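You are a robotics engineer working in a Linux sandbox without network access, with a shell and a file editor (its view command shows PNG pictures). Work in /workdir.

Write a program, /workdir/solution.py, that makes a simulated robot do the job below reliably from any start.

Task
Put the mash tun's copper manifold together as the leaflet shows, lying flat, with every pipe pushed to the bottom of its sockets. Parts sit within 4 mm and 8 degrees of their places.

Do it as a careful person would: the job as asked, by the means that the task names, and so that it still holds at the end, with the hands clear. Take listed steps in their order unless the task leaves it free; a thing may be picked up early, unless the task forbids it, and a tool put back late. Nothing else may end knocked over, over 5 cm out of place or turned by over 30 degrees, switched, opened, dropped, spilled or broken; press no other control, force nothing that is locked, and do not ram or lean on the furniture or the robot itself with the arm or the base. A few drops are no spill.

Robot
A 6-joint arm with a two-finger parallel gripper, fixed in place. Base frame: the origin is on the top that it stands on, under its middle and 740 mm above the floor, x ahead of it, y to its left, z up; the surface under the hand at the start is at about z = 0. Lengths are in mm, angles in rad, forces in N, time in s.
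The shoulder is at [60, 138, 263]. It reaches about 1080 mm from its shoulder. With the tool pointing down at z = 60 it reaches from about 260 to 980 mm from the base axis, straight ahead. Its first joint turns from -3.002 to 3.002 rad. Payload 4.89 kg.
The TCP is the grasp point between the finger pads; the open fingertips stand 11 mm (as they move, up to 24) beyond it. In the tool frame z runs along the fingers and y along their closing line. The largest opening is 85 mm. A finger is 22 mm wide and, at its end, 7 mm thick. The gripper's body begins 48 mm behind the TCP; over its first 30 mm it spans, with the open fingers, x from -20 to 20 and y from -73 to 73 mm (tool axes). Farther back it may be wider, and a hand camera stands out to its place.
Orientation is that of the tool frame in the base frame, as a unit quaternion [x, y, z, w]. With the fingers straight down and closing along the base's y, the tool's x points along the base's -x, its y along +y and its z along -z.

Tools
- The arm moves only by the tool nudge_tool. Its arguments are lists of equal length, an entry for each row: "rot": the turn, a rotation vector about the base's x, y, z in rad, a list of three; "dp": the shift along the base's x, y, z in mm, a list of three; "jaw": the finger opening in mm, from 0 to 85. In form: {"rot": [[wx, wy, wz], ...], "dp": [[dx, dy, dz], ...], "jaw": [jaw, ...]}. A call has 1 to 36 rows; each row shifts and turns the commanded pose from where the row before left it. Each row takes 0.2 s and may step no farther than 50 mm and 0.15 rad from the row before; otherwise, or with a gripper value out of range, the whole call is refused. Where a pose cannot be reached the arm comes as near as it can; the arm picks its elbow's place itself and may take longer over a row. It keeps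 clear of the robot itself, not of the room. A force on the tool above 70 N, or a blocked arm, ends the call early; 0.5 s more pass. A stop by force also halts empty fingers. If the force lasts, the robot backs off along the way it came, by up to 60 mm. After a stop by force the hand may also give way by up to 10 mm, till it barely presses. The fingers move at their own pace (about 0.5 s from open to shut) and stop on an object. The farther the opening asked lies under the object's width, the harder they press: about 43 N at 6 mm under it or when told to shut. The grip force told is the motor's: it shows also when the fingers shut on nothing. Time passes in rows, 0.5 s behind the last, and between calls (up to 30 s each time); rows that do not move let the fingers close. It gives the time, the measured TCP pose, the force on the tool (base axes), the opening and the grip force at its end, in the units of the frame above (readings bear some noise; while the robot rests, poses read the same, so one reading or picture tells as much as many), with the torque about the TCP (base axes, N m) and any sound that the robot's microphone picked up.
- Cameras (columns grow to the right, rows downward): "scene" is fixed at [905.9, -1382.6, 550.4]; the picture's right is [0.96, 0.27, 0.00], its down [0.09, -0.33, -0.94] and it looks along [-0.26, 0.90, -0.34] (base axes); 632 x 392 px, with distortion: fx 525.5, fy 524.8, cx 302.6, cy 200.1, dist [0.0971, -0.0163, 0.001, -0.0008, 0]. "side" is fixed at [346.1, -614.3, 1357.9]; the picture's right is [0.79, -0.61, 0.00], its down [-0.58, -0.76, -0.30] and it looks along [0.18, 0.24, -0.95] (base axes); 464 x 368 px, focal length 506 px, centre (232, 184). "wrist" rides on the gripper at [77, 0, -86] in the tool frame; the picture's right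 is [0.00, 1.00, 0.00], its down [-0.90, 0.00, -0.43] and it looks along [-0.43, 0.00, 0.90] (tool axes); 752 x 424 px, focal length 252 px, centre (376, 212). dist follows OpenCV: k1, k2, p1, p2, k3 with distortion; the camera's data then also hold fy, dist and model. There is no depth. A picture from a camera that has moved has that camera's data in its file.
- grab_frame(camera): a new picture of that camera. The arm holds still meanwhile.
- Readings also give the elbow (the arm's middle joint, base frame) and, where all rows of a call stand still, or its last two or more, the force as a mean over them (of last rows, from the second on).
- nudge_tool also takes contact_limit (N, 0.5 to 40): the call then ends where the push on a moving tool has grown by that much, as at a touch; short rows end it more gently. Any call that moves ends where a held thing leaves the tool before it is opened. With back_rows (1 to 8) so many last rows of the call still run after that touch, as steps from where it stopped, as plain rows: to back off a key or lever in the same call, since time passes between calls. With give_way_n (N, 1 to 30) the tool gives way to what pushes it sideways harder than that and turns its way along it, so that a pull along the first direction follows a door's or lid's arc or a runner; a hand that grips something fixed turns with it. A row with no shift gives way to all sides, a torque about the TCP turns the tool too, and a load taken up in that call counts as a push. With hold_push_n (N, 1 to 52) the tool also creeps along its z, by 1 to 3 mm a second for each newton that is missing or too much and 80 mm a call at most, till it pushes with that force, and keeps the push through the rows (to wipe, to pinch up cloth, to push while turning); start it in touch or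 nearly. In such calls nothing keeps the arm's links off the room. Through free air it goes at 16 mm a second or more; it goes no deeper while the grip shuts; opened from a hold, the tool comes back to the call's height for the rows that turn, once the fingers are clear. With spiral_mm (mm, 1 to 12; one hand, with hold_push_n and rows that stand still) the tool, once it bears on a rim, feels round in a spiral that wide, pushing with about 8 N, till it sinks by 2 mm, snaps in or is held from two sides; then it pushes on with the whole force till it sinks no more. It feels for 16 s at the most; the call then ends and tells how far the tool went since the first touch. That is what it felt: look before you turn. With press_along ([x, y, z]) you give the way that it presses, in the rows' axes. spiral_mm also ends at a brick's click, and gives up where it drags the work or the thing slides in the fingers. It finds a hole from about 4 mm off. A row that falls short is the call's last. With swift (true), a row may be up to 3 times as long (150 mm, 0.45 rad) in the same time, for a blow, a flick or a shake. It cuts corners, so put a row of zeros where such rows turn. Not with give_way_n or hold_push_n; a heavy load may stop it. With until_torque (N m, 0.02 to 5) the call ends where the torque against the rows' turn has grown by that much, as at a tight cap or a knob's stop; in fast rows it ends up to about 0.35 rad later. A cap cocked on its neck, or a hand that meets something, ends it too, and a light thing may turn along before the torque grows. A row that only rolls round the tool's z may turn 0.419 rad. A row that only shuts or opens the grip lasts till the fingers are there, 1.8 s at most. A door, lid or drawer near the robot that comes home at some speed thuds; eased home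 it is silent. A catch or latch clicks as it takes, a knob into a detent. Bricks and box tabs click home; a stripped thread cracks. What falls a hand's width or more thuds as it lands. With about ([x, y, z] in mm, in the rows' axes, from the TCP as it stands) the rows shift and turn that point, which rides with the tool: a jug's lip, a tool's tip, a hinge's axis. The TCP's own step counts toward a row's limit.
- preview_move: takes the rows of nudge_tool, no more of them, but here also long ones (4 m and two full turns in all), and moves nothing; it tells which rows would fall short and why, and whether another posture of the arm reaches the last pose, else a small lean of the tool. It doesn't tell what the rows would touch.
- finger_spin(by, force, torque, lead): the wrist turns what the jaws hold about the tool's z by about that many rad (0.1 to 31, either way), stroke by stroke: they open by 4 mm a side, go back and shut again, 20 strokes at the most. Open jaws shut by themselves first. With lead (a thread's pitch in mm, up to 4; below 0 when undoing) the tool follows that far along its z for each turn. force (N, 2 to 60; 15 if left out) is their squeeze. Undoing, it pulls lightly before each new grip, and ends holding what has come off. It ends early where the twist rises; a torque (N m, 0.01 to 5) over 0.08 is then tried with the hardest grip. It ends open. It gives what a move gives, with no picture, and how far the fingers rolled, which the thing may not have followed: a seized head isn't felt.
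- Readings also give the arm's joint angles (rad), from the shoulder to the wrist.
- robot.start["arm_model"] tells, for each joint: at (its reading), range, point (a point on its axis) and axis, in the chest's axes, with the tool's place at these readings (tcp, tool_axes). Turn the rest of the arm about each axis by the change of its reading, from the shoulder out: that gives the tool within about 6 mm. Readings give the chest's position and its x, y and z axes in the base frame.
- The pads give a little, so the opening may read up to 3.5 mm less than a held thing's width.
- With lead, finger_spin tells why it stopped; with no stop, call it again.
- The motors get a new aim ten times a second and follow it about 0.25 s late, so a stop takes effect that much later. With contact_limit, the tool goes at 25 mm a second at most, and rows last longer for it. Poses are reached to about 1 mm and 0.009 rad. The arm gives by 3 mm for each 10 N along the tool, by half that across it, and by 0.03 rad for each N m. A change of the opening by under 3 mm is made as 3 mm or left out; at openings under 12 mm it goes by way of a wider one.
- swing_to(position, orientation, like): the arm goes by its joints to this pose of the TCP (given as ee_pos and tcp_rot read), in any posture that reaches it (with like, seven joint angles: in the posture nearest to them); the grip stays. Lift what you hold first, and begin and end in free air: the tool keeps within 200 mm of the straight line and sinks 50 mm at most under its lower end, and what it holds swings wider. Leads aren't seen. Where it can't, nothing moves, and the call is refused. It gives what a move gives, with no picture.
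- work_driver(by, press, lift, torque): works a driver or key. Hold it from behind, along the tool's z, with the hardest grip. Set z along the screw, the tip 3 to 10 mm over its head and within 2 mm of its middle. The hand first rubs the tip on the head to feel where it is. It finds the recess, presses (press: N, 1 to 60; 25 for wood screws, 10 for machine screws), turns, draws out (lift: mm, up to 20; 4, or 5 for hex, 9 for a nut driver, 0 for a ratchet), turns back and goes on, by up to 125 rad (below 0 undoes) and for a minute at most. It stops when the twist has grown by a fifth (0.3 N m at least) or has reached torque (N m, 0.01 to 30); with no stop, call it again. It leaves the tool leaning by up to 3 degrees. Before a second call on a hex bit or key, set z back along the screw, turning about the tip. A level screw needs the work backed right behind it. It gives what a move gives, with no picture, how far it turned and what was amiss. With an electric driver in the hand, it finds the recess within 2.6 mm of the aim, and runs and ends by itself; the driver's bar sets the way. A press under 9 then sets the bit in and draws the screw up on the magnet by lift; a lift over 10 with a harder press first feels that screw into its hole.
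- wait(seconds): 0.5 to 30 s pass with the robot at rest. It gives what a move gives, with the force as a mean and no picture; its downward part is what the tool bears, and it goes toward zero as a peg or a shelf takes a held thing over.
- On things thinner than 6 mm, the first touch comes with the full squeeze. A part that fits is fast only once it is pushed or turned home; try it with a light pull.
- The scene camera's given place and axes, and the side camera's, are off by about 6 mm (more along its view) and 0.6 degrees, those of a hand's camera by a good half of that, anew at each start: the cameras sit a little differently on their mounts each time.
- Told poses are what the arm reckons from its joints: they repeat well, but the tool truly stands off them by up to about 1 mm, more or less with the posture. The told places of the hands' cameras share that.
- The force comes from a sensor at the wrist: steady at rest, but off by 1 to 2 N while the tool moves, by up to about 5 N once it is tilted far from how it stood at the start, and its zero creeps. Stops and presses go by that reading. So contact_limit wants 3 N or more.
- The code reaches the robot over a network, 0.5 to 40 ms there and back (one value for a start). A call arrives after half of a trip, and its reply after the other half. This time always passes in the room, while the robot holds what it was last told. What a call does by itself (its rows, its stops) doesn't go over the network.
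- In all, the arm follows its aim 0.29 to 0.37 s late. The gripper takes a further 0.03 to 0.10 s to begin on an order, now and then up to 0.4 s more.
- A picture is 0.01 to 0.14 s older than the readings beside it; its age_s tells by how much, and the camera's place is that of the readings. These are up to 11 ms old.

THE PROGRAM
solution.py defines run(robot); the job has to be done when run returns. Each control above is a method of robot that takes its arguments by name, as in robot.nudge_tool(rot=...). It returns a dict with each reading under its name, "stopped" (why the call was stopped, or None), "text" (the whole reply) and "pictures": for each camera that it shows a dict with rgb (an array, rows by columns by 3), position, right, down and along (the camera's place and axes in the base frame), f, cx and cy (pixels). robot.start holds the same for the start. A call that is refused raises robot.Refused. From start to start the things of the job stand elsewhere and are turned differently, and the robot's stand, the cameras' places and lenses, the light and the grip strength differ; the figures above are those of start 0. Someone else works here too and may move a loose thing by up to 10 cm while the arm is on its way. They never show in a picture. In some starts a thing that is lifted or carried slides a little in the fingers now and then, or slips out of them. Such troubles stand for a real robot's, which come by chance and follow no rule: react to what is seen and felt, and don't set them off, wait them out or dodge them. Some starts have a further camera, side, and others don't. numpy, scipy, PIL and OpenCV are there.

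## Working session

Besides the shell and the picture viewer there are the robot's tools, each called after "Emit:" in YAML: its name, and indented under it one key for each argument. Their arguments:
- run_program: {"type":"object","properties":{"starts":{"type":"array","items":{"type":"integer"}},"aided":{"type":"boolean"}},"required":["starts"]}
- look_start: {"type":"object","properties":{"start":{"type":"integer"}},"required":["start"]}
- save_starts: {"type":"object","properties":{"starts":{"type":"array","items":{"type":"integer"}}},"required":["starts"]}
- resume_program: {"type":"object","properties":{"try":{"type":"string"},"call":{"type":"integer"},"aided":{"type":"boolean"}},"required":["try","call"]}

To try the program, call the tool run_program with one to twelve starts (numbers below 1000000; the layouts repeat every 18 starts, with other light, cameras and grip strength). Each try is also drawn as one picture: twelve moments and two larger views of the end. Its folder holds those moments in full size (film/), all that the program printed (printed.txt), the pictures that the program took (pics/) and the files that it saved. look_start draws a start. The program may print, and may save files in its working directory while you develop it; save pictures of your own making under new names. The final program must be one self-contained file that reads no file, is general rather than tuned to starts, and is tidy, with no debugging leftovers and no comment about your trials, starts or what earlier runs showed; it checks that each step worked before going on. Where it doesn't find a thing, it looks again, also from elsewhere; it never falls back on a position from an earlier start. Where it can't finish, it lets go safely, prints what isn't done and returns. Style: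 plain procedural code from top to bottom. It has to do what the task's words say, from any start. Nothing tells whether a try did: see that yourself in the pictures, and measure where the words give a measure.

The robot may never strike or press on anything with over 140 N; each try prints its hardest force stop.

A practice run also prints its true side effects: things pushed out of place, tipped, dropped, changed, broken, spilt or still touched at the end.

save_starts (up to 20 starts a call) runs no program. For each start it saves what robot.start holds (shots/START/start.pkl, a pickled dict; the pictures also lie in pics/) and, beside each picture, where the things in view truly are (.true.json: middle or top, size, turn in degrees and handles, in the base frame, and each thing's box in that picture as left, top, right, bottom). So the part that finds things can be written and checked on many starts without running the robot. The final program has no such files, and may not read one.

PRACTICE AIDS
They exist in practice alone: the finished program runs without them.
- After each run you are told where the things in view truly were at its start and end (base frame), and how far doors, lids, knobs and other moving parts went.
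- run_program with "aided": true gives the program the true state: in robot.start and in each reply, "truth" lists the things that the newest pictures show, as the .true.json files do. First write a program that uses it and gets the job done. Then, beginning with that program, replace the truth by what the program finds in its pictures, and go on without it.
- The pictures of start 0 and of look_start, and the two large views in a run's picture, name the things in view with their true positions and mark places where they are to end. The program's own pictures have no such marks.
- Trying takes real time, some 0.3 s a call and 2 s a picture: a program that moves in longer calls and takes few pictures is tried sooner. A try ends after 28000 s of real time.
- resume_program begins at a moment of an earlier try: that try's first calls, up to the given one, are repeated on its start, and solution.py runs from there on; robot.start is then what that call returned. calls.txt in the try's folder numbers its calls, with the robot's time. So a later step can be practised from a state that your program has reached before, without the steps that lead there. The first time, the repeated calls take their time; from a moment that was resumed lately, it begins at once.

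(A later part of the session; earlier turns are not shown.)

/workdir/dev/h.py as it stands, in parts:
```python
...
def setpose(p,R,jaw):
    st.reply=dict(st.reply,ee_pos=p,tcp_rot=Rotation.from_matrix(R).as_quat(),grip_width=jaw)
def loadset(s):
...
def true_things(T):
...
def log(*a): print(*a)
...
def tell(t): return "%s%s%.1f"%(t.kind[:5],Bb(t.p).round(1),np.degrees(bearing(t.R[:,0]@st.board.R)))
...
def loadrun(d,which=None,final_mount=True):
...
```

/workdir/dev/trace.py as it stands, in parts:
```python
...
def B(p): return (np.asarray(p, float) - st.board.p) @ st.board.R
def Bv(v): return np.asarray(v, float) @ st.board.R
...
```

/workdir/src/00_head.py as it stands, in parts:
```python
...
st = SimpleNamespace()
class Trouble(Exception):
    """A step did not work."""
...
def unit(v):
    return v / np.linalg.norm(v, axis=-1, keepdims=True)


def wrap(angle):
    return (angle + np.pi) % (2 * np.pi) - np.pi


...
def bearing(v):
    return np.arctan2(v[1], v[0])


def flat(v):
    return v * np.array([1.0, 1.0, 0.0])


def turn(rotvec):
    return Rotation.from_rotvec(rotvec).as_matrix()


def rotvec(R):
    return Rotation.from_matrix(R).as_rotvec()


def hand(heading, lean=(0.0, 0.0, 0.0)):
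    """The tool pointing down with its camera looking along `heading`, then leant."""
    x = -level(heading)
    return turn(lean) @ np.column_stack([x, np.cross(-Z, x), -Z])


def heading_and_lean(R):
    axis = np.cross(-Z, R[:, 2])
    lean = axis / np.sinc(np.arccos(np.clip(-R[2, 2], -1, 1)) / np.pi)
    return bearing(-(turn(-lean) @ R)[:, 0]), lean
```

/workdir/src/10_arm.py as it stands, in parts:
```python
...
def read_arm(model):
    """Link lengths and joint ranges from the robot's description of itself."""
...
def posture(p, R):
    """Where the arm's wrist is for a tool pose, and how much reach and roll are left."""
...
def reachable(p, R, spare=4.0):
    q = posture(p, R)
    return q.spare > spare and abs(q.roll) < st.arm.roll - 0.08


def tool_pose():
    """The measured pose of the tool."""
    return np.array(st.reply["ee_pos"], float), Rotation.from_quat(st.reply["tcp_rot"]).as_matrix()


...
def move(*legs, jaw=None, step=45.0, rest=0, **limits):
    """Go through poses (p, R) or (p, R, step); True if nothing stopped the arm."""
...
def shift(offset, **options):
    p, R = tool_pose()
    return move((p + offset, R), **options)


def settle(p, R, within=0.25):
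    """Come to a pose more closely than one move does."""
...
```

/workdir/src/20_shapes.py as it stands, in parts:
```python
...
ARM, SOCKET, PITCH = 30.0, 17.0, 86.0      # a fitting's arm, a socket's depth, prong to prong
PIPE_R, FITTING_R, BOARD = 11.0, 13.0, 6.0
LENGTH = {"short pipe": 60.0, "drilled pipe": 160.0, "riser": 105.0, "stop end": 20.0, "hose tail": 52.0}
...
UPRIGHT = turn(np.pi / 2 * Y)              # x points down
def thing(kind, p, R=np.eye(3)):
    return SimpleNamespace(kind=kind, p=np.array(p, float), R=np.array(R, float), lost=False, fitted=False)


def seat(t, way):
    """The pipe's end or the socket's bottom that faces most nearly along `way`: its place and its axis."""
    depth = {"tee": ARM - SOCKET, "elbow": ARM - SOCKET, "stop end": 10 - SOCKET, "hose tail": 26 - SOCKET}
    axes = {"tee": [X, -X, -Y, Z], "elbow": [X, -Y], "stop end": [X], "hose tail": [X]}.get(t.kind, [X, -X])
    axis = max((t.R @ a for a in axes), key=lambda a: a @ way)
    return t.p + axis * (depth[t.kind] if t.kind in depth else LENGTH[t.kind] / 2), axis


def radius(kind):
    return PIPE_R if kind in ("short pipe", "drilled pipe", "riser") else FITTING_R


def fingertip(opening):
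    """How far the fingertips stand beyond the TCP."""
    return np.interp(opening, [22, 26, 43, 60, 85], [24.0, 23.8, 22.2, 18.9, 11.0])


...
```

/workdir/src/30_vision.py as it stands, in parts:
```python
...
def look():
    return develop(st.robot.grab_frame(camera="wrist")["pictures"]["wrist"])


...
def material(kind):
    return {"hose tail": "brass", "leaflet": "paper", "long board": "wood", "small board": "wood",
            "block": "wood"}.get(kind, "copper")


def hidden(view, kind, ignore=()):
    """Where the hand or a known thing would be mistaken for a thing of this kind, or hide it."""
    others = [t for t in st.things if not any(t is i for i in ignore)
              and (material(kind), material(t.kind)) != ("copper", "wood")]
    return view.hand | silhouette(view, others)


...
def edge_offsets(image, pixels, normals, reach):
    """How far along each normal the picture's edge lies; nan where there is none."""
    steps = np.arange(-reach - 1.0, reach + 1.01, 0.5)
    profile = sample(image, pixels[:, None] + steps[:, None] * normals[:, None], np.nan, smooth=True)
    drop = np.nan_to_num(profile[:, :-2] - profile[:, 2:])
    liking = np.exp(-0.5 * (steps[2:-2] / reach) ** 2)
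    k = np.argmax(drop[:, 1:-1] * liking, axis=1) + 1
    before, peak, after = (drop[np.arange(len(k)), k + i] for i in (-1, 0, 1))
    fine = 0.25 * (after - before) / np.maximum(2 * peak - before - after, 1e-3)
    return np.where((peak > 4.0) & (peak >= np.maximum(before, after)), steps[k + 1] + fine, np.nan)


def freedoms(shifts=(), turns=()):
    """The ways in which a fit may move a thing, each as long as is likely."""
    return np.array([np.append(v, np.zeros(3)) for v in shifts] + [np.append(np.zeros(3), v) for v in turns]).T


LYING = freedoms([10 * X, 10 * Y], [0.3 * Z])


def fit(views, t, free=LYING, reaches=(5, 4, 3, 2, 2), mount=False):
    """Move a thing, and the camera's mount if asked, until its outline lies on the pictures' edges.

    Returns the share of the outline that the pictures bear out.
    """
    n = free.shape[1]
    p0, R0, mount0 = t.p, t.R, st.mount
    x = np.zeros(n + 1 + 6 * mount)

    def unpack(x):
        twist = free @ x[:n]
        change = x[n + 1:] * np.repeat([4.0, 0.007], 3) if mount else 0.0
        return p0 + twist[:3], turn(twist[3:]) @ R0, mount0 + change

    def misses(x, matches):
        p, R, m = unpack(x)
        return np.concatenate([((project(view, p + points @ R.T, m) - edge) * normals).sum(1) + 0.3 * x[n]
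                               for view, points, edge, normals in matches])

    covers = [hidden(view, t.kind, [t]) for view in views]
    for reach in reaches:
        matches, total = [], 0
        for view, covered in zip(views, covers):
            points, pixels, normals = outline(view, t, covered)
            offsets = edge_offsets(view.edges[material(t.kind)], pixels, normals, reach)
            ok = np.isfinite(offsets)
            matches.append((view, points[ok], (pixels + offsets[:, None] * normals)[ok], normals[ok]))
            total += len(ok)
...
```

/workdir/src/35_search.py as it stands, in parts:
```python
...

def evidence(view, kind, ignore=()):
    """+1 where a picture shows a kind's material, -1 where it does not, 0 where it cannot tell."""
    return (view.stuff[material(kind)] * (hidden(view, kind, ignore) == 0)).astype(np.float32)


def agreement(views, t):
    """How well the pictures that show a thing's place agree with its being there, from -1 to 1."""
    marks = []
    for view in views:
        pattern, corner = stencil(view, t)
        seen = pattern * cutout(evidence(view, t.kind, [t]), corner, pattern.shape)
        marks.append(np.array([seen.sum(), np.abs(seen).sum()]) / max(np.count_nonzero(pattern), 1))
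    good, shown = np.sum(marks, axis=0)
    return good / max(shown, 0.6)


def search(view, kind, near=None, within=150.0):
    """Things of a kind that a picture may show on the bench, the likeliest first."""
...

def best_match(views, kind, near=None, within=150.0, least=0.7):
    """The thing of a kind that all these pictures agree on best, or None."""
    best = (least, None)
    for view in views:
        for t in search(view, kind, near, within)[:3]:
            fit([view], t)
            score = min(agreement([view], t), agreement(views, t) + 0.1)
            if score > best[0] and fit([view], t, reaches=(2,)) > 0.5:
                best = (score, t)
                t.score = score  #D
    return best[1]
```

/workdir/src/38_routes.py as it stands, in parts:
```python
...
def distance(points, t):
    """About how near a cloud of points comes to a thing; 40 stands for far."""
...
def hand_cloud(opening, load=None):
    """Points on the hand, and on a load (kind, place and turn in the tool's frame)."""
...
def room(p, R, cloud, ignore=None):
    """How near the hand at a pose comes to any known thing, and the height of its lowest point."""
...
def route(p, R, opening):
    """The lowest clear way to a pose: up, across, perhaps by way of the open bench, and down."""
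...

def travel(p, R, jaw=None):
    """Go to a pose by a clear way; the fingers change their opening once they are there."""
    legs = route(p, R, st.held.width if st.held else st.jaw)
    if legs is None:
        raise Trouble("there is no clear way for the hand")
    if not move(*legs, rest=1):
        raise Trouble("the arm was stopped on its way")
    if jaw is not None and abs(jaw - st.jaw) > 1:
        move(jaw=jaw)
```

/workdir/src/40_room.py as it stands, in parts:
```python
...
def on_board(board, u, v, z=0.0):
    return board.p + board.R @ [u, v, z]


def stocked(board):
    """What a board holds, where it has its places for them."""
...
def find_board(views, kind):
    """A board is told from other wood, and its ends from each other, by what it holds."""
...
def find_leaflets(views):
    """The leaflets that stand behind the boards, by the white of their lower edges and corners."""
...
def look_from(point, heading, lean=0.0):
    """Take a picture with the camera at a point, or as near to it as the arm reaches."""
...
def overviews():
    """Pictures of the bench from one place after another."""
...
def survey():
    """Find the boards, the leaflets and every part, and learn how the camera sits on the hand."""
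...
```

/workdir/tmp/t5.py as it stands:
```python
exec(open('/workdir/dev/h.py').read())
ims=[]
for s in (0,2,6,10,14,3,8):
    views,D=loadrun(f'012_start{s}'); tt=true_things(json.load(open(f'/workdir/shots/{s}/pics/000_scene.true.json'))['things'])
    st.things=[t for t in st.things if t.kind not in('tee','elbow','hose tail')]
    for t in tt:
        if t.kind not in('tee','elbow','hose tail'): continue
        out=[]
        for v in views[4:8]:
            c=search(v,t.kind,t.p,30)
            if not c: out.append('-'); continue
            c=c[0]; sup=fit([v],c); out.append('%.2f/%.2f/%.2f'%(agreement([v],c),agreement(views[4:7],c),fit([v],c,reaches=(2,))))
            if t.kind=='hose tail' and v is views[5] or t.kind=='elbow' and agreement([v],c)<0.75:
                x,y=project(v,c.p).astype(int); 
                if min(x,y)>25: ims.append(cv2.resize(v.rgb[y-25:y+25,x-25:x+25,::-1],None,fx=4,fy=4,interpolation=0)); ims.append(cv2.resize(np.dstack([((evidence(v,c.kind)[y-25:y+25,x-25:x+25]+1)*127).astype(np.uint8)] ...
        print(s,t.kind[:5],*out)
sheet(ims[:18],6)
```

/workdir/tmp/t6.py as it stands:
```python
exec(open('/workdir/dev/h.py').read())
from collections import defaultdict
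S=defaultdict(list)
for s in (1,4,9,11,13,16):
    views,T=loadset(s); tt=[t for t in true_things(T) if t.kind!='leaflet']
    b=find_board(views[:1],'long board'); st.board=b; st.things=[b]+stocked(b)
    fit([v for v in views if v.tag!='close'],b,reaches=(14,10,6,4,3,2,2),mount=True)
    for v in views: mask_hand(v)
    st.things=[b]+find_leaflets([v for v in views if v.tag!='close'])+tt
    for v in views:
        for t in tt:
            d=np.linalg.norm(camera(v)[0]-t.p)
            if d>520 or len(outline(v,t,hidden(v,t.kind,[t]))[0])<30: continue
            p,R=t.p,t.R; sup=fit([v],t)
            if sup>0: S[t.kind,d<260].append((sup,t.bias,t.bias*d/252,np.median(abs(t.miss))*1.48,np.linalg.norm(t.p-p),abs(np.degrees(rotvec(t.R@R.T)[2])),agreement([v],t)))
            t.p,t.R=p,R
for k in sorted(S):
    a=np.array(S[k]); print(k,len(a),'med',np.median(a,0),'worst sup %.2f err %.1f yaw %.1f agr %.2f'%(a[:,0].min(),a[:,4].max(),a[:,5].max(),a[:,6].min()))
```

```bash
cd /workdir; python3 - <<'E'
s=open('src/30_vision.py').read()
a=s.index("    liking = np.exp"); b=s.index("def freedoms")
s=s[:a]+'''    before, peak, after = drop[:, :-2], drop[:, 1:-1], drop[:, 2:]
    liking = np.exp(-0.5 * (steps[2:-2] / reach) ** 2) * (peak >= np.maximum(before, after))
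    k = np.arange(len(drop)), np.argmax(peak * liking, axis=1)
    fine = 0.25 * (after - before)[k] / np.maximum((2 * peak - before - after)[k], 1e-3)
    return np.where((peak * liking)[k] > 4.0, steps[k[1] + 2] + fine, np.nan)


'''+s[b:]
open('src/30_vision.py','w').write(s)
E
python3 tmp/t6.py;  python3 tmp/t5.py | grep hose; python3 tmp/t3.py | grep sup
```

```text
('drilled pipe', np.False_) 109 med [ 0.96 -0.33 -0.47  0.25  1.25  0.12  0.95] worst sup 0.84 err 5.1 yaw 1.3 agr 0.23
('drilled pipe', np.True_) 56 med [ 0.97 -0.5  -0.41  0.28  0.66  0.08  0.96] worst sup 0.86 err 2.0 yaw 0.4 agr 0.89
('elbow', np.False_) 56 med [ 0.88 -0.23 -0.37  0.44  1.48  0.8   0.88] worst sup 0.71 err 7.5 yaw 7.3 agr 0.25
('elbow', np.True_) 12 med [ 0.9  -0.21 -0.19  0.54  0.86  0.57  0.94] worst sup 0.75 err 2.1 yaw 1.0 agr 0.56
('hose tail', np.False_) 25 med [ 0.87 -0.25 -0.4   0.42  1.51  1.3   0.85] worst sup 0.62 err 5.1 yaw 7.0 agr 0.48
('hose tail', np.True_) 12 med [ 0.84 -0.21 -0.18  0.49  1.26  2.41  0.88] worst sup 0.56 err 3.4 yaw 13.0 agr 0.84
('riser', np.False_) 27 med [ 0.76 -0.34 -0.56  0.28  2.96  1.22  0.77] worst sup 0.31 err 12.1 yaw 6.6 agr 0.13
('riser', np.True_) 6 med [ 0.73 -0.51 -0.49  0.51  1.42  8.69  0.72] worst sup 0.47 err 2.2 yaw 12.4 agr 0.65
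('short pipe', np.False_) 53 med [ 0.98 -0.46 -0.65  0.21  1.15  0.19  0.92] worst sup 0.92 err 4.5 yaw 6.5 agr 0.21
('short pipe', np.True_) 14 med [ 0.97 -0.5  -0.46  0.32  0.98  0.15  0.94] worst sup 0.93 err 2.4 yaw 0.6 agr 0.89
('stop end', np.False_) 92 med [ 0.87 -0.24 -0.39  0.45  1.44  1.79  0.88] worst sup 0.70 err 5.1 yaw 6.9 agr 0.42
('stop end', np.True_) 62 med [ 0.8  -0.31 -0.22  0.46  1.15  0.31  0.92] worst sup 0.65 err 2.3 yaw 14.2 agr 0.48
('tee', np.False_) 29 med [ 0.78 -0.24 -0.35  0.53  1.26  0.59  0.9 ] worst sup 0.60 err 4.9 yaw 7.0 agr 0.24
('tee', np.True_) 17 med [ 0.81 -0.1  -0.08  0.61  0.95  0.36  0.94] worst sup 0.66 err 2.2 yaw 1.2 agr 0.19
0 hose  - 0.65/0.69/0.98 0.73/0.68/0.98 0.71/0.68/0.97
2 hose  0.78/0.76/0.88 0.75/0.76/0.91 0.75/0.75/0.69 0.86/0.75/0.75
6 hose  0.86/0.80/0.85 0.86/0.73/0.73 - -
10 hose  0.84/0.82/0.74 0.89/0.82/0.98 - -
14 hose  0.79/0.72/0.73 0.99/0.87/0.79 0.87/0.84/0.75 -
3 hose  0.76/0.82/0.97 0.77/0.69/0.75 0.91/0.82/0.84
8 hose  0.81/0.78/0.86 0.82/0.74/0.80 0.88/0.80/0.92
  sup 0.99 [-0.56 -1.37 -1.15] [ 0.06 -0.12  0.21] long board [ 1.13 -0.29  0.  ] -0 -0.02
  sup 0.97 [-2.7   0.01 -2.01] [ 0.25 -0.31 -0.06] long board [ 1.46 -0.83  0.  ] 0 0.16
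  sup 0.91 [ 1.27 -0.08 -0.76] [-0.06 -0.27 -0.24] long board [ 1.63 -0.03  0.  ] 0 0.09
  sup 0.98 [-4.28 -0.33 -3.88] [-0.22  0.16 -0.15] long board [0.52 0.21 0.  ] 0 0.22
  sup 0.98 [0.85 3.34 1.53] [-0.17  0.11 -0.03] long board [ 0.73 -0.46  0.  ] 0 0.10
  sup 0.99 [-0.15  0.04  4.82] [ 0.06  0.28 -0.06] long board [ 0.62 -0.27  0.  ] 0 0.06
```

```bash
cd /workdir; python3 - <<'E'
s=open('src/30_vision.py').read()
s=s.replace('''    others = [t for t in st.things if not any(t is i for i in ignore)
              and (material(kind), material(t.kind)) != ("copper", "wood")]''','''    others = [t for t in st.things if t is not ignore and not t.lost
              and not (material(kind) == "copper" and t.kind.endswith("board"))]''')
s=s.replace("def hidden(view, kind, ignore=()):","def hidden(view, kind, ignore=None):").replace("hidden(view, t.kind, [t])","hidden(view, t.kind, t)")
s=s.replace('''LYING = freedoms([10 * X, 10 * Y], [0.3 * Z])


def fit(views, t, free=LYING, reaches''','''def upright(t):
    return t.kind in LENGTH and abs(t.R[2, 0]) > 0.7


def fit(views, t, free=None, reaches''')
s=s.replace('''    n = free.shape[1]
''','''    if free is None:
        free = freedoms([10 * X, 10 * Y], [] if upright(t) else [0.3 * Z])
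    n = free.shape[1]
''')
open('src/30_vision.py','w').write(s)
s=open('src/35_search.py').read()
s=s.replace("def evidence(view, kind, ignore=()):","def evidence(view, kind, ignore=None):").replace("evidence(view, t.kind, [t])","evidence(view, t.kind, t)")
a=s.index("def best_match")
s=s[:a]+'''def best_match(views, kind, near=None, within=150.0, least=0.68):
    """The thing of a kind that all these pictures agree on best, or None."""
    best = (least, None)
    for view in views:
        for t in search(view, kind, near, within)[:3]:
            score = 0.4 * fit([view], t) + 0.6 * min(agreement([view], t), agreement(views, t) + 0.1)
            if score > best[0]:
                best = (score, t)
                t.score = score  #D
    return best[1]


def track(views, t, free=None, least=0.55):
    """Follow a thing that is about where it was; False, with its place kept, if it is not there."""
    before = t.p, t.R
    support = fit(views, t, free, reaches=(8, 5, 3, 2, 2))
    t.seen = "%.2f/%.2f" % (support, agreement(views, t))  #D
    if support > least and agreement(views, t) > 0.45:
        return True
    t.p, t.R = before
    return False


'''
open('src/35_search.py','w').write(s)
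E
sed -i 's/hidden(v,t.kind,\[t\])/hidden(v,t.kind,t)/' dev/h.py tmp/t6.py
python3 - <<'E'
s=open('/workdir/src/38_routes.py').read()
a=s.index("def travel(")
s=s[:a]+'''def travel(p, R, jaw=None):
    """Go to a pose by a clear way; empty fingers close as it begins and open when it ends."""
    narrow = st.jaw if jaw is None else min(jaw, st.jaw)
    legs = route(p, R, st.held.width if st.held else narrow)
    if legs is None:
        raise Trouble("there is no clear way for the hand")
    if not move(*legs, jaw=narrow, rest=1):
        raise Trouble("the arm was stopped on its way")
    if jaw is not None and jaw > narrow + 1:
        move(jaw=jaw)


'''
open('/workdir/src/38_routes.py','w').write(s)
E
cat > src/50_grasp.py <<'E'
# ---------------------------------------------------------------- picking and placing

STAND_OFF = 70.0     # how far short of a grasp the hand stops for a last look


def loose_things():
    return [t for t in st.things if material(t.kind) in ("copper", "brass") and not t.fitted and t is not st.held]


def find_again(t):
    """Look over the bench for a part that is not where it was."""
    for view in overviews():
        found = best_match([view], t.kind, t.p, 160.0) or best_match([view], t.kind, least=0.78)
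        if found is not None:
            t.p, t.R, t.lost = found.p, found.R, False
            log("found again", tell(t), true_of(t))  #D
            return
    raise Trouble(f"the {t.kind} is not to be seen")


def grasp(t, point, R, width, depth, cost):
    """Fingers turned by R that pinch a thing at a point, with their tips `depth` beyond it."""
    return SimpleNamespace(p=t.p + t.R @ point + R[:, 2] * (depth - fingertip(width)), R=R, width=width,
                           point=point, cost=cost)


def any_grasps(t):
    """Every way to pinch a part, leant or not."""
    if t.kind == "tee":
        pinches = [(25 * Z, Y, 26, Z)]
    elif t.kind == "elbow":
        pinches = [(3 * X - 8.5 * Y, Y, 43, None), (8.5 * X - 3 * Y, X, 43, None),
                   (26 * X, Y, 26, X), (-26 * Y, X, 26, Y)]
    else:
        along = {"hose tail": [12], "riser": [35, -35]}.get(t.kind, [0])
        pinches = [(a * X, Y, 2 * radius(t.kind), X) for a in along if t.kind != "riser" or a * t.R[2, 0] > -20]
    grasps = []
    for point, across, width, axis in pinches:
        lines = [across, -across] if axis is None else turn(np.outer(np.radians(range(0, 360, 10)), axis)) @ across
        for y in (t.R @ line for line in lines):
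            if abs(y[2]) > 0.4:
                continue
            down = unit(y * y[2] - Z)
            for tilt in np.radians([0, 8, -8, 15, -15, 22, -22, 28, -28, 34, -34, 40, -40, 45, -45]):
                R = turn(tilt * y) @ np.column_stack([np.cross(y, down), y, down])
                cost = 10 * np.arccos(min(1.0, -R[2, 2])) + 8 * abs(y[2]) + 2.0 * (t.kind == "elbow" and width < 30)
                grasps += [grasp(t, point, R, width, depth, cost + extra)
                           for depth, extra in ((9, 0), (7, 1), (5, 2.5), (3, 6))]
    return grasps


def joining_grasps(t, side=0):
    """Straight-down grips for making a level joint, with the camera on the side of that joint."""
    if upright(t):
        return []
    if t.kind == "elbow":
        mouth, other = (X, -Y) if side < 0 else (-Y, X)
        pinches = [(mouth, 3 * mouth + 8.5 * other, 43)]
    elif t.kind == "stop end":
        pinches = [(X, 0 * X, 26)]
    else:
        pinches = [(end, end * (LENGTH[t.kind] / 2 - min(42, 0.6 * LENGTH[t.kind])), 22) for end in (X, -X)]
    depths = [radius(t.kind) - 5.5] if t.p[2] > FITTING_R + 2 else [radius(t.kind) - 4, 5]
    return [grasp(t, point, hand(bearing(-t.R @ mouth)), width, depth, -0.5 * depth)
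            for mouth, point, width in pinches for depth in depths]


def leeway(t, p, R, width, opening, skip):
    """The least room that the fingers have on their way to a grip, or -1 if it is out of reach."""
    if not all(reachable(q, R, spare=3.0) for q in (p, p + 12 * Z, p - STAND_OFF * R[:, 2])):
        return -1.0
    cloud = hand_cloud(opening)
    least = (p + hand_cloud(width) @ R.T)[:, 2].min() * 1.5 - 1.5
    for back in (0, 10, 22, 40, STAND_OFF):
        q = p - back * R[:, 2]
        if least < 1 or distance(q + cloud @ R.T, t) < 2:
            return -1.0
        least = min(least, room(q, R, cloud, skip)[0])
    return least


def choose(t, grasps, goals=(), heading=None):
    """The best grasp with room for the hand, both here and at one of the goals."""
    now, best = tool_pose()[1], None
    grasps = [g for g in grasps if reachable(g.p, g.R, spare=3.0)]
    for g in grasps:
        g.cost += 0.6 * np.linalg.norm(rotvec(g.R @ now.T)) + 0.15 * max(0.0, 15 - posture(g.p, g.R).spare)
    for g in sorted(grasps, key=lambda g: g.cost):
        if best is not None and g.cost >= best.cost:
            break
        offers = [(leeway(t, g.p, g.R, g.width, g.width + play, t), play, extra) for play, extra in ((11, 0), (7, 2))]
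        offers = [(extra + 2 * max(0.0, 5 - margin), play) for margin, play, extra in offers if margin >= 1]
        if not offers:
            continue
        g.cost, g.opening = g.cost + min(offers)[0], g.width + min(offers)[1]
        if best is not None and g.cost >= best.cost:
            continue
        poses = [(goal, goal.p + goal.R @ t.R.T @ (g.p - t.p), goal.R @ t.R.T @ g.R) for goal in goals]
        poses = [pose for pose in poses if pose[2][2, 2] < -0.6]
        if heading is not None:
            poses.sort(key=lambda pose: abs(wrap(heading_and_lean(pose[2])[0] - heading)))
        g.goal = next((goal for goal, p, R in poses if leeway(goal, p, R, g.width, g.width + 7, t) >= 1), None)
        if g.goal is not None or not goals:
            best = g
    return best


def squeeze(t, width, point):
    """Close the fingers on a part; True if they hold something of its width."""
    move(jaw=width - 9)
    if not -3.5 < st.reply["grip_width"] - width < 2.0:
        return False
    p, R = tool_pose()
    t.p = t.p - R[:, 1] * (R[:, 1] @ (t.p + t.R @ point - p))
    t.hold, t.width, st.held = (R.T @ (t.p - p), R.T @ t.R), st.reply["grip_width"], t
    return True


def release(play=7):
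    t, st.held = st.held, None
    move(jaw=t.width + play)


def back_off(far=45.0):
    shift(-far * tool_pose()[1][:, 2], step=20.0)


def pick(t, grasps, goals=(), heading=None):
    """Take a part off the bench after a last look; None if the hand has no room for these grasps."""
    fresh = False
    for _ in range(10):
        for lost in [s for s in loose_things() if s.lost]:
            find_again(lost)
        g = choose(t, grasps(t), goals, heading)
        if g is None:
            return None
        p, R = tool_pose()
        above = g.p - STAND_OFF * g.R[:, 2]
        if not fresh or np.linalg.norm(above - p) > 12 or np.linalg.norm(rotvec(g.R @ R.T)) > 0.2:
            travel(above, g.R, jaw=g.opening)
            view = look()
            fresh = track([view], t)
            log("see", tell(t), t.seen, true_of(t), "lean %.0f cost %.1f" % (np.degrees(np.arccos(min(1, -g.R[2, 2]))), g.cost))  #D
            for s in loose_things():
                s.lost = not fresh if s is t else agreement([view], s) < -0.1
            continue
        move((g.p - 32 * g.R[:, 2], g.R), jaw=g.opening, step=20.0)
        if move((g.p, g.R), contact_limit=8):
            settle(g.p, g.R, within=0.8)
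            if squeeze(t, g.width, g.point):
                shift(Z * (28 if t.kind == "riser" else 14), step=10.0)
                return g
        log("missed", st.reply["grip_width"], st.reply["stopped"])  #D
        move(jaw=g.opening)
        back_off()
        fresh = False
    raise Trouble(f"the {t.kind} could not be picked up")


def holding(p, R):
    """The tool's pose that puts the load at this pose."""
    tool = R @ st.held.hold[1].T
    return p - tool @ st.held.hold[0], tool


def regard_load(view, free=None):
    """See how the load sits in the fingers, in case it has slid."""
    t, (p, R) = st.held, tool_pose()
    if free is None:
        free = freedoms([3 * R[:, 0], 0.4 * R[:, 1], 2 * R[:, 2]], [0.08 * R[:, 1], 0.004 * R[:, 0]])
    seen = track([view], t, free, least=0.45)
    log("  hold", t.seen, R.T @ (t.p - p) - t.hold[0], np.degrees(rotvec(R.T @ t.R @ t.hold[1].T)))  #D
    t.hold = R.T @ (t.p - p), R.T @ t.R
    return seen


def set_down(goal):
    """Carry the load to a pose on the bench, and lower it until it stands there."""
    t = st.held
    p, R = holding(goal.p, goal.R)
    travel(p + 16 * Z, R)
    if upright(t) or t.kind == "tee":
        regard_load(look())
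        p, R = holding(goal.p, goal.R)
        settle(p + 8 * Z, R, within=0.5)
    move((p - 2.5 * Z, R), contact_limit=4)
    t.p = flat(t.p) + goal.p[2] * Z
    t.R = turn(Z * rotvec(t.R @ goal.R.T)[2]) @ goal.R
    release()


def free_places(t):
    """Poses on the open bench, out of the way of the work, from which a part is easy to take."""
    R, z = (UPRIGHT, LENGTH[t.kind] / 2) if t.kind in ("riser", "hose tail") else (np.eye(3), radius(t.kind))
    others = [s.p for s in loose_things() if s is not t]
    spots = [on_board(st.board, u, v, z) for v in (-235, -300) for u in range(200, 461, 52)]
    spots = [p for p in spots if 430 < np.linalg.norm(p) < 850 and all(np.linalg.norm(p - q) > 95 for q in others)]
    spots.sort(key=lambda p: np.linalg.norm(p - t.p) + np.linalg.norm(p - st.board.p) * 1.5)
    yaws = np.radians(range(0, 360, 20) if z > 20 else (-135, -105, -165, -75, -195))
    return [thing(t.kind, p, turn(Z * (bearing(p) + yaw)) @ R) for p in spots[:2] for yaw in yaws]


def put_aside(t):
    g = pick(t, any_grasps, free_places(t), bearing(st.board.R[:, 0]) if upright(t) else None)
    if g is None:
        raise Trouble(f"the hand has no room to take the {t.kind}")
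    set_down(g.goal)
    back_off()


def fetch(t, grasps, goals=(), heading=None):
    """Take a part with one of these grasps, moving it to the open bench first if it has to be."""
    for _ in range(3):
        g = pick(t, grasps, goals, heading)
        if g is not None:
            return g
        put_aside(t)
    raise Trouble(f"the {t.kind} cannot be taken the way it is needed")


E
cat > src/60_join.py <<'E'
# ---------------------------------------------------------------- joints

EDGE = 75 + np.sqrt(FITTING_R ** 2 - (FITTING_R - BOARD) ** 2)     # a fitting's axis against the board
SITE = (EDGE + 7, -38.0)                                           # where the tee is put down


def across_board(p):
    return (p - st.board.p) @ st.board.R[:, 0]


def take_level(t, g, p, way):
    """Lay the load on the bench with its seat at p and grip it anew, level and at a known height."""
    R = hand(bearing(way))
    mouth = t.R.T @ seat(t, tool_pose()[1][:, 0])[1]
    t_R = turn(Z * (bearing(-way) - bearing(mouth)))
    goal = thing(t.kind, np.zeros(3), t_R)
    goal.p = flat(p - seat(goal, -way)[0]) + radius(t.kind) * Z
    tool = holding(goal.p, goal.R)[0]
    travel(tool + 12 * Z, R)
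    move((tool + 0.5 * Z, R), contact_limit=5)
    release()
    t.p, t.R = flat(t.p) + goal.p[2] * Z, goal.R
    depth = 5.0 if abs(way @ st.board.R[:, 1]) > 0.5 else 6.5
    for _ in range(3):
        pose = grasp(t, g.point, R, g.width, depth - 0.5 * (g.width == 22), 0).p
        settle(pose, R, within=0.5)
        if not squeeze(t, g.width, g.point):
            t.lost = True
            raise Trouble(f"the {t.kind} could not be gripped again")
        now = tool_pose()[1]
        regard_load(look(), freedoms([5 * flat(now[:, 0]), 0.7 * flat(now[:, 1])], [0.01 * Z]))
        if abs((t.p + t.R @ g.point - tool_pose()[0]) @ way) < 3:
            return
        release()
    raise Trouble(f"the {t.kind} will not sit right in the fingers")


def push_on(t, base, way, side=0):
    """Join a part, lying flat, to the socket or pipe end of `base` that faces along `way`."""
    g = fetch(t, lambda t: joining_grasps(t, side))
    U = st.board.R[:, 0]
    is_pipe = t.kind.endswith("pipe")
    anchor = base if is_pipe else base.joined_to
    for attempt in range(5):
        bottom, axis = seat(base, way)
        take_level(t, g, bottom + way * (SOCKET + 14) + U * 10 * (way @ U < 0.5), way)
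        height = tool_pose()[0][2] + (1.3 if is_pipe else 0.0)

        def pose(at, axis):
            own, facing = seat(t, -way)
            p, R = tool_pose()
            spin = turn(Z * wrap(bearing(-axis) - bearing(facing)))
            return flat(at + spin @ (p - own)) + height * Z, spin @ R

        settle(*pose(bottom + way * (SOCKET + 14), way), within=0.6)
        view = look()
        now = tool_pose()[1]
        regard_load(view, freedoms([2 * flat(now[:, 0]), 0.7 * flat(now[:, 1])], [0.01 * Z]))
        if not track([view], base, None if is_pipe else freedoms([3 * X, 3 * Y], [0.03 * Z])):
            raise Trouble(f"the {base.kind} is not where it was")
        log("base", tell(base), base.seen, true_of(base))  #D
        bottom, axis = seat(base, way)
        move(pose(bottom + axis * (SOCKET + 5), axis))
        settle(*pose(bottom + axis * (SOCKET + 2.5), axis), within=0.3)
        log("  lined", Bv(seat(t, -way)[0] - bottom))  #D
        length = 0.0 if is_pipe else LENGTH[base.kind]
        root = bottom - axis * length
        over = 2.5
        if way @ U > 0.5:
            over = across_board(root) - (ARM - SOCKET) - EDGE
            over = min(3.5, over + 1.0) if is_pipe else over + 1.0
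        for at, line in ((bottom + axis * (SOCKET - 6), axis), (root + way * (length - over), way)):
            through = move(pose(at, line), contact_limit=7)
            if t.kind == "stop end":
                gap = 0.0 if through else across_board(seat(t, -way)[0]) - length - (ARM - SOCKET) - EDGE
            else:
                before = anchor.p
                anchor.p = anchor.p + way * min(0.0, (seat(t, -way)[0] - seat(base, way)[0]) @ way)
                track([look()], anchor)
                if anchor is not base:
                    base.p = base.p + way * (way @ (anchor.p - before))
                gap = (seat(t, -way)[0] - seat(base, way)[0]) @ way
            log("  push gap", gap, "lat", Bv(seat(t, -way)[0] - at), "F", Bv(st.reply["contact_force"]), tell(anchor), getattr(anchor, "seen", ""), true_of(anchor), true_of(t))  #D
            if gap > max(0.0, (at - bottom) @ way) + 1.8:
                break
        else:
            break
        shift(way * (SOCKET + 12 - gap), step=8.0)
    else:
        raise Trouble(f"the {t.kind} will not go onto the {base.kind}")
    if t.kind == "stop end":
        moved = way * (way @ (seat(t, -way)[0] - seat(base, way)[0]))
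        base.p, anchor.p = base.p + moved, anchor.p + moved
    release(5)
    t.fitted, t.joined_to, t.way = True, base, way
    t.p = flat(t.p) + Z * (PIPE_R + 0.8 if is_pipe else FITTING_R)
    if not is_pipe:
        ends = seat(anchor, way)[0], seat(t, -way)[0]
        base.p, base.R = flat(ends[0] + ends[1]) / 2 + 12.6 * Z, turn(Z * bearing(ends[1] - ends[0]))
    back_off()


def stand_on(t, base):
    """Lower an upright part into the socket, or over the pipe end, at the top of `base`."""
    heading = bearing(st.board.R[:, 0]) + np.pi / 4
    rise = (t.p - seat(t, -Z)[0])[2] if upright(t) else 0.0
    goals = [thing(t.kind, seat(base, Z)[0] + rise * Z, turn(Z * a) @ UPRIGHT) for a in np.radians(range(0, 360, 15))]
    g = fetch(t, lambda t: any_grasps(t) if upright(t) else [], goals, heading)
    for attempt in range(5):
        bottom = seat(base, Z)[0]
        p, R = holding(bottom + (rise + SOCKET + 12) * Z, g.goal.R)
        travel(p - 40 * unit(flat(R[:, 0])), R)
        view = look()
        regard_load(view)
        free = None
        if base.kind == "riser":
            free = np.column_stack([np.append(np.cross(a, 52.5 * Z), a) for a in (0.03 * X, 0.03 * Y)])
            free = np.hstack([free, freedoms([X, Y])])
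        if not track([view], base, free):
            raise Trouble(f"the {base.kind} is not where it was")
        log("base", tell(base), base.seen, true_of(base), "top", B(seat(base, Z)[0]))  #D
        top = seat(base, Z)[0]
        home = top if base.kind == "tee" else flat(seat(base, -Z)[0]) + top[2] * Z
        move(holding(top + (rise + SOCKET + 10) * Z, g.goal.R), step=15.0)
        settle(*holding(top + (rise + SOCKET + 3) * Z, g.goal.R), within=0.3)
        if move(holding(top + (rise + SOCKET - 7) * Z, g.goal.R), contact_limit=5):
            move(holding(home + (rise - 5) * Z, g.goal.R), contact_limit=6)
        gap = (seat(t, -Z)[0] - top)[2]
        log("  lowered gap", gap, "F", Bv(st.reply["contact_force"]), tell(t))  #D
        if -4 < gap < 3:
            break
        shift(Z * (SOCKET + 12 - gap), step=10.0)
    else:
        raise Trouble(f"the {t.kind} will not go onto the {base.kind}")
    release(9)
    t.fitted, t.joined_to, t.way = True, base, Z
    t.p = t.p - gap * Z
    back_off(55)


E
cat > src/70_job.py <<'E'
# ---------------------------------------------------------------- the job

def spare(kind):
    """The handiest part of a kind that is not yet in the manifold."""
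    site = on_board(st.board, *SITE)
    return min((t for t in loose_things() if t.kind == kind), key=lambda t: np.linalg.norm(t.p - site))


def make_room(far, keep=None):
    """Move loose parts off the strip of bench beside the pipe board, out to `far` from its middle."""
    for t in loose_things():
        u, v, _ = (t.p - st.board.p) @ st.board.R
        if t is not keep and 70 < u < far and -235 < v < 150 and (far < 200 or v > -185):
            put_aside(t)


def place_tee():
    t = spare("tee")
    make_room(175, keep=t)
    goal = thing("tee", on_board(st.board, *SITE, FITTING_R), st.board.R @ turn(np.pi / 2 * Z))
    for _ in range(4):
        set_down(fetch(t, any_grasps, [goal]).goal)
        back_off(STAND_OFF)
        t.lost = not track([look()], t)
        log("tee", tell(t), t.seen, true_of(t))  #D
        if not t.lost and np.linalg.norm(t.p - goal.p) < 2 and abs(rotvec(t.R @ goal.R.T)[2]) < 0.03:
            t.fitted = True
            return t
    raise Trouble("the tee does not stay where it is put")


def run(robot):
    st.robot, st.reply, st.jaw = robot, robot.start, 85.0
    st.held, st.things, st.mount = None, [], np.zeros(6)
    read_arm(robot.start["arm_model"])
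    p, R = tool_pose()
    st.lens = (np.array(robot.start["pictures"]["wrist"]["position"]) - p) @ R
    survey()
    U, V = st.board.R[:, 0], st.board.R[:, 1]
    tee = place_tee()
    pipes, fittings, prongs = {}, {0: tee}, {}
    for side in (-1, 1):
        pipes[side] = spare("short pipe")
        push_on(pipes[side], tee, side * V)
    for side in (-1, 1):
        fittings[side] = spare("elbow")
        push_on(fittings[side], pipes[side], side * V, side)
    make_room(325)
    for side in (0, -1, 1):
        prongs[side] = spare("drilled pipe")
        push_on(prongs[side], fittings[side], U)
    for side in (0, -1, 1):
        push_on(spare("stop end"), prongs[side], U)
    riser = spare("riser")
    stand_on(riser, tee)
    stand_on(spare("hose tail"), riser)
    look_from(on_board(st.board, 140, -38, 300), bearing(U))
E
cat > tmp/t7.py <<'E'
exec(open('/workdir/dev/h.py').read())
def true_of(t): return ''
def report(name,g,t0):
    if g is None: print('   ',name,'NONE','%.1fs'%(time.time()-t0)); return
    h,l=heading_and_lean(g.R)
    r=route(g.p-STAND_OFF*g.R[:,2],g.R,g.opening)
    print('   ',name,'cost %.1f lean %.0f head %.0f w%d o%d spare %.0f lee %.1f z %.1f'%(g.cost,np.degrees(np.linalg.norm(l)),np.degrees(h),g.width,g.opening,posture(g.p,g.R).spare,leeway(t,g.p,g.R,g.width,g.opening,t),g.p[2]),'route',r and len(r),'%.1fs'%(time.time()-t0))
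for s in (1,4,9,11,13,16,0,3,5,6,7,10,12,15,17):
    if s in (1,4,9,11,13,16):
        views,T=loadset(s); b=find_board(views[:1],'long board'); st.board=b; st.things=[b]+stocked(b); st.held=None
        use=[v for v in views if v.tag!='close']; fit(use,b,reaches=(14,10,6,4,3,2,2),mount=True); st.things=[b]+stocked(b); st.things+=find_leaflets(use)
        b2=find_board(use,'small board'); st.things+=[b2,thing('block',on_board(b2,51,24),b2.R)]+stocked(b2)+[t for t in true_things(T) if t.kind in('tee','elbow','hose tail')]
    else: loadrun(f'012_start{s}',which=[])
    setpose(on_board(st.board,250,-100,200),hand(0),50); st.jaw=50
    print(s)
    goal=thing("tee", on_board(st.board, *SITE, FITTING_R), st.board.R @ turn(np.pi / 2 * Z))
    for t in [t for t in st.things if t.kind in('elbow','riser','hose tail')]:
        if np.hypot(*t.p[:2])<(1000 if t.kind=='riser' else 960) : continue
        t0=time.time()
        if t.kind=='hose tail': [r for r in st.things if r.kind=='riser'][0].lost=True
        g=choose(t,any_grasps(t),free_places(t)); report(tell(t),g,t0)
        if g and t.kind=='elbow': t.lost=True
E
python3 tmp/t7.py
```

```text
1
    riser[496.4  62.7  58.5]45.0 cost 2.8 lean 15 head -10 w22 o33 spare 17 lee 30.0 z 108.0 route 1 0.3s
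    elbow[485.6 219.5  13. ]19.0 NONE 0.2s
    elbow[573.3 -73.9  13. ]-105.0 cost 8.2 lean 22 head -60 w43 o54 spare 9 lee 4.9 z 28.9 route 1 0.2s
4
    elbow[611.9  68.   13. ]-169.2 cost 19.6 lean 24 head -36 w26 o37 spare 79 lee 2.2 z 32.0 route 2 0.5s
9
    riser[495.9  61.8  58.5]44.9 cost 2.8 lean 15 head -0 w22 o33 spare 30 lee 30.0 z 108.0 route 1 0.3s
    elbow[497.3 189.4  13. ]58.9 NONE 0.3s
11
    elbow[544.5  45.9  13. ]58.8 cost 8.7 lean 10 head 104 w26 o37 spare 30 lee 5.4 z 31.5 route 1 0.4s
13
    riser[496.6  62.4  58.5]44.9 cost 2.8 lean 15 head -0 w22 o33 spare 30 lee 30.0 z 108.0 route 1 0.3s
    hose [533.8 113.4  26. ]44.9 cost 7.4 lean 22 head -10 w26 o37 spare 10 lee 5.2 z 31.4 route 1 0.4s
16
    riser[496.1  62.4  58.5]44.9 cost 2.8 lean 15 head -0 w22 o33 spare 31 lee 30.0 z 108.0 route 1 0.3s
    elbow[567.9  69.1  13. ]-63.1 NONE 0.3s
0
    hose [494.6 156.2  26. ]46.6 cost 2.5 lean 8 head 2 w26 o37 spare 20 lee 6.8 z 30.6 route 1 0.3s
3
5
    elbow[552.4  50.3  13. ]88.3 NONE 0.4s
6
7
    riser[496.4  62.4  58.5]45.0 cost 2.8 lean 15 head -0 w22 o33 spare 15 lee 30.0 z 108.0 route 1 0.2s
    elbow[595.9  20.7  13. ]-37.9 cost 17.2 lean 34 head 7 w26 o37 spare 5 lee 4.3 z 30.2 route 1 0.2s
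10
    riser[496.6  63.1  58.5]44.9 cost 2.8 lean 15 head -0 w22 o33 spare 30 lee 30.0 z 108.0 route 1 0.3s
    elbow[586.5   3.7  13. ]52.8 cost 16.7 lean 40 head 8 w43 o54 spare 7 lee 3.9 z 27.7 route 1 0.2s
12
    elbow[578.1 -55.   13. ]93.0 cost 5.6 lean 15 head -42 w43 o54 spare 21 lee 6.5 z 29.6 route 1 0.2s
    hose [ 567.5 -199.9   26. ]39.2 cost 2.5 lean 8 head 4 w26 o37 spare 27 lee 6.8 z 30.6 route 1 0.4s
15
    riser[496.3  62.5  58.5]44.9 cost 2.8 lean 15 head -0 w22 o33 spare 31 lee 30.0 z 108.0 route 1 0.3s
    elbow[596.7 -77.9  13. ]-129.9 cost 12.1 lean 28 head 5 w43 o54 spare 4 lee 3.6 z 28.2 route 1 0.3s
17
    elbow[481.6 174.   13. ]107.2 NONE 0.3s
```

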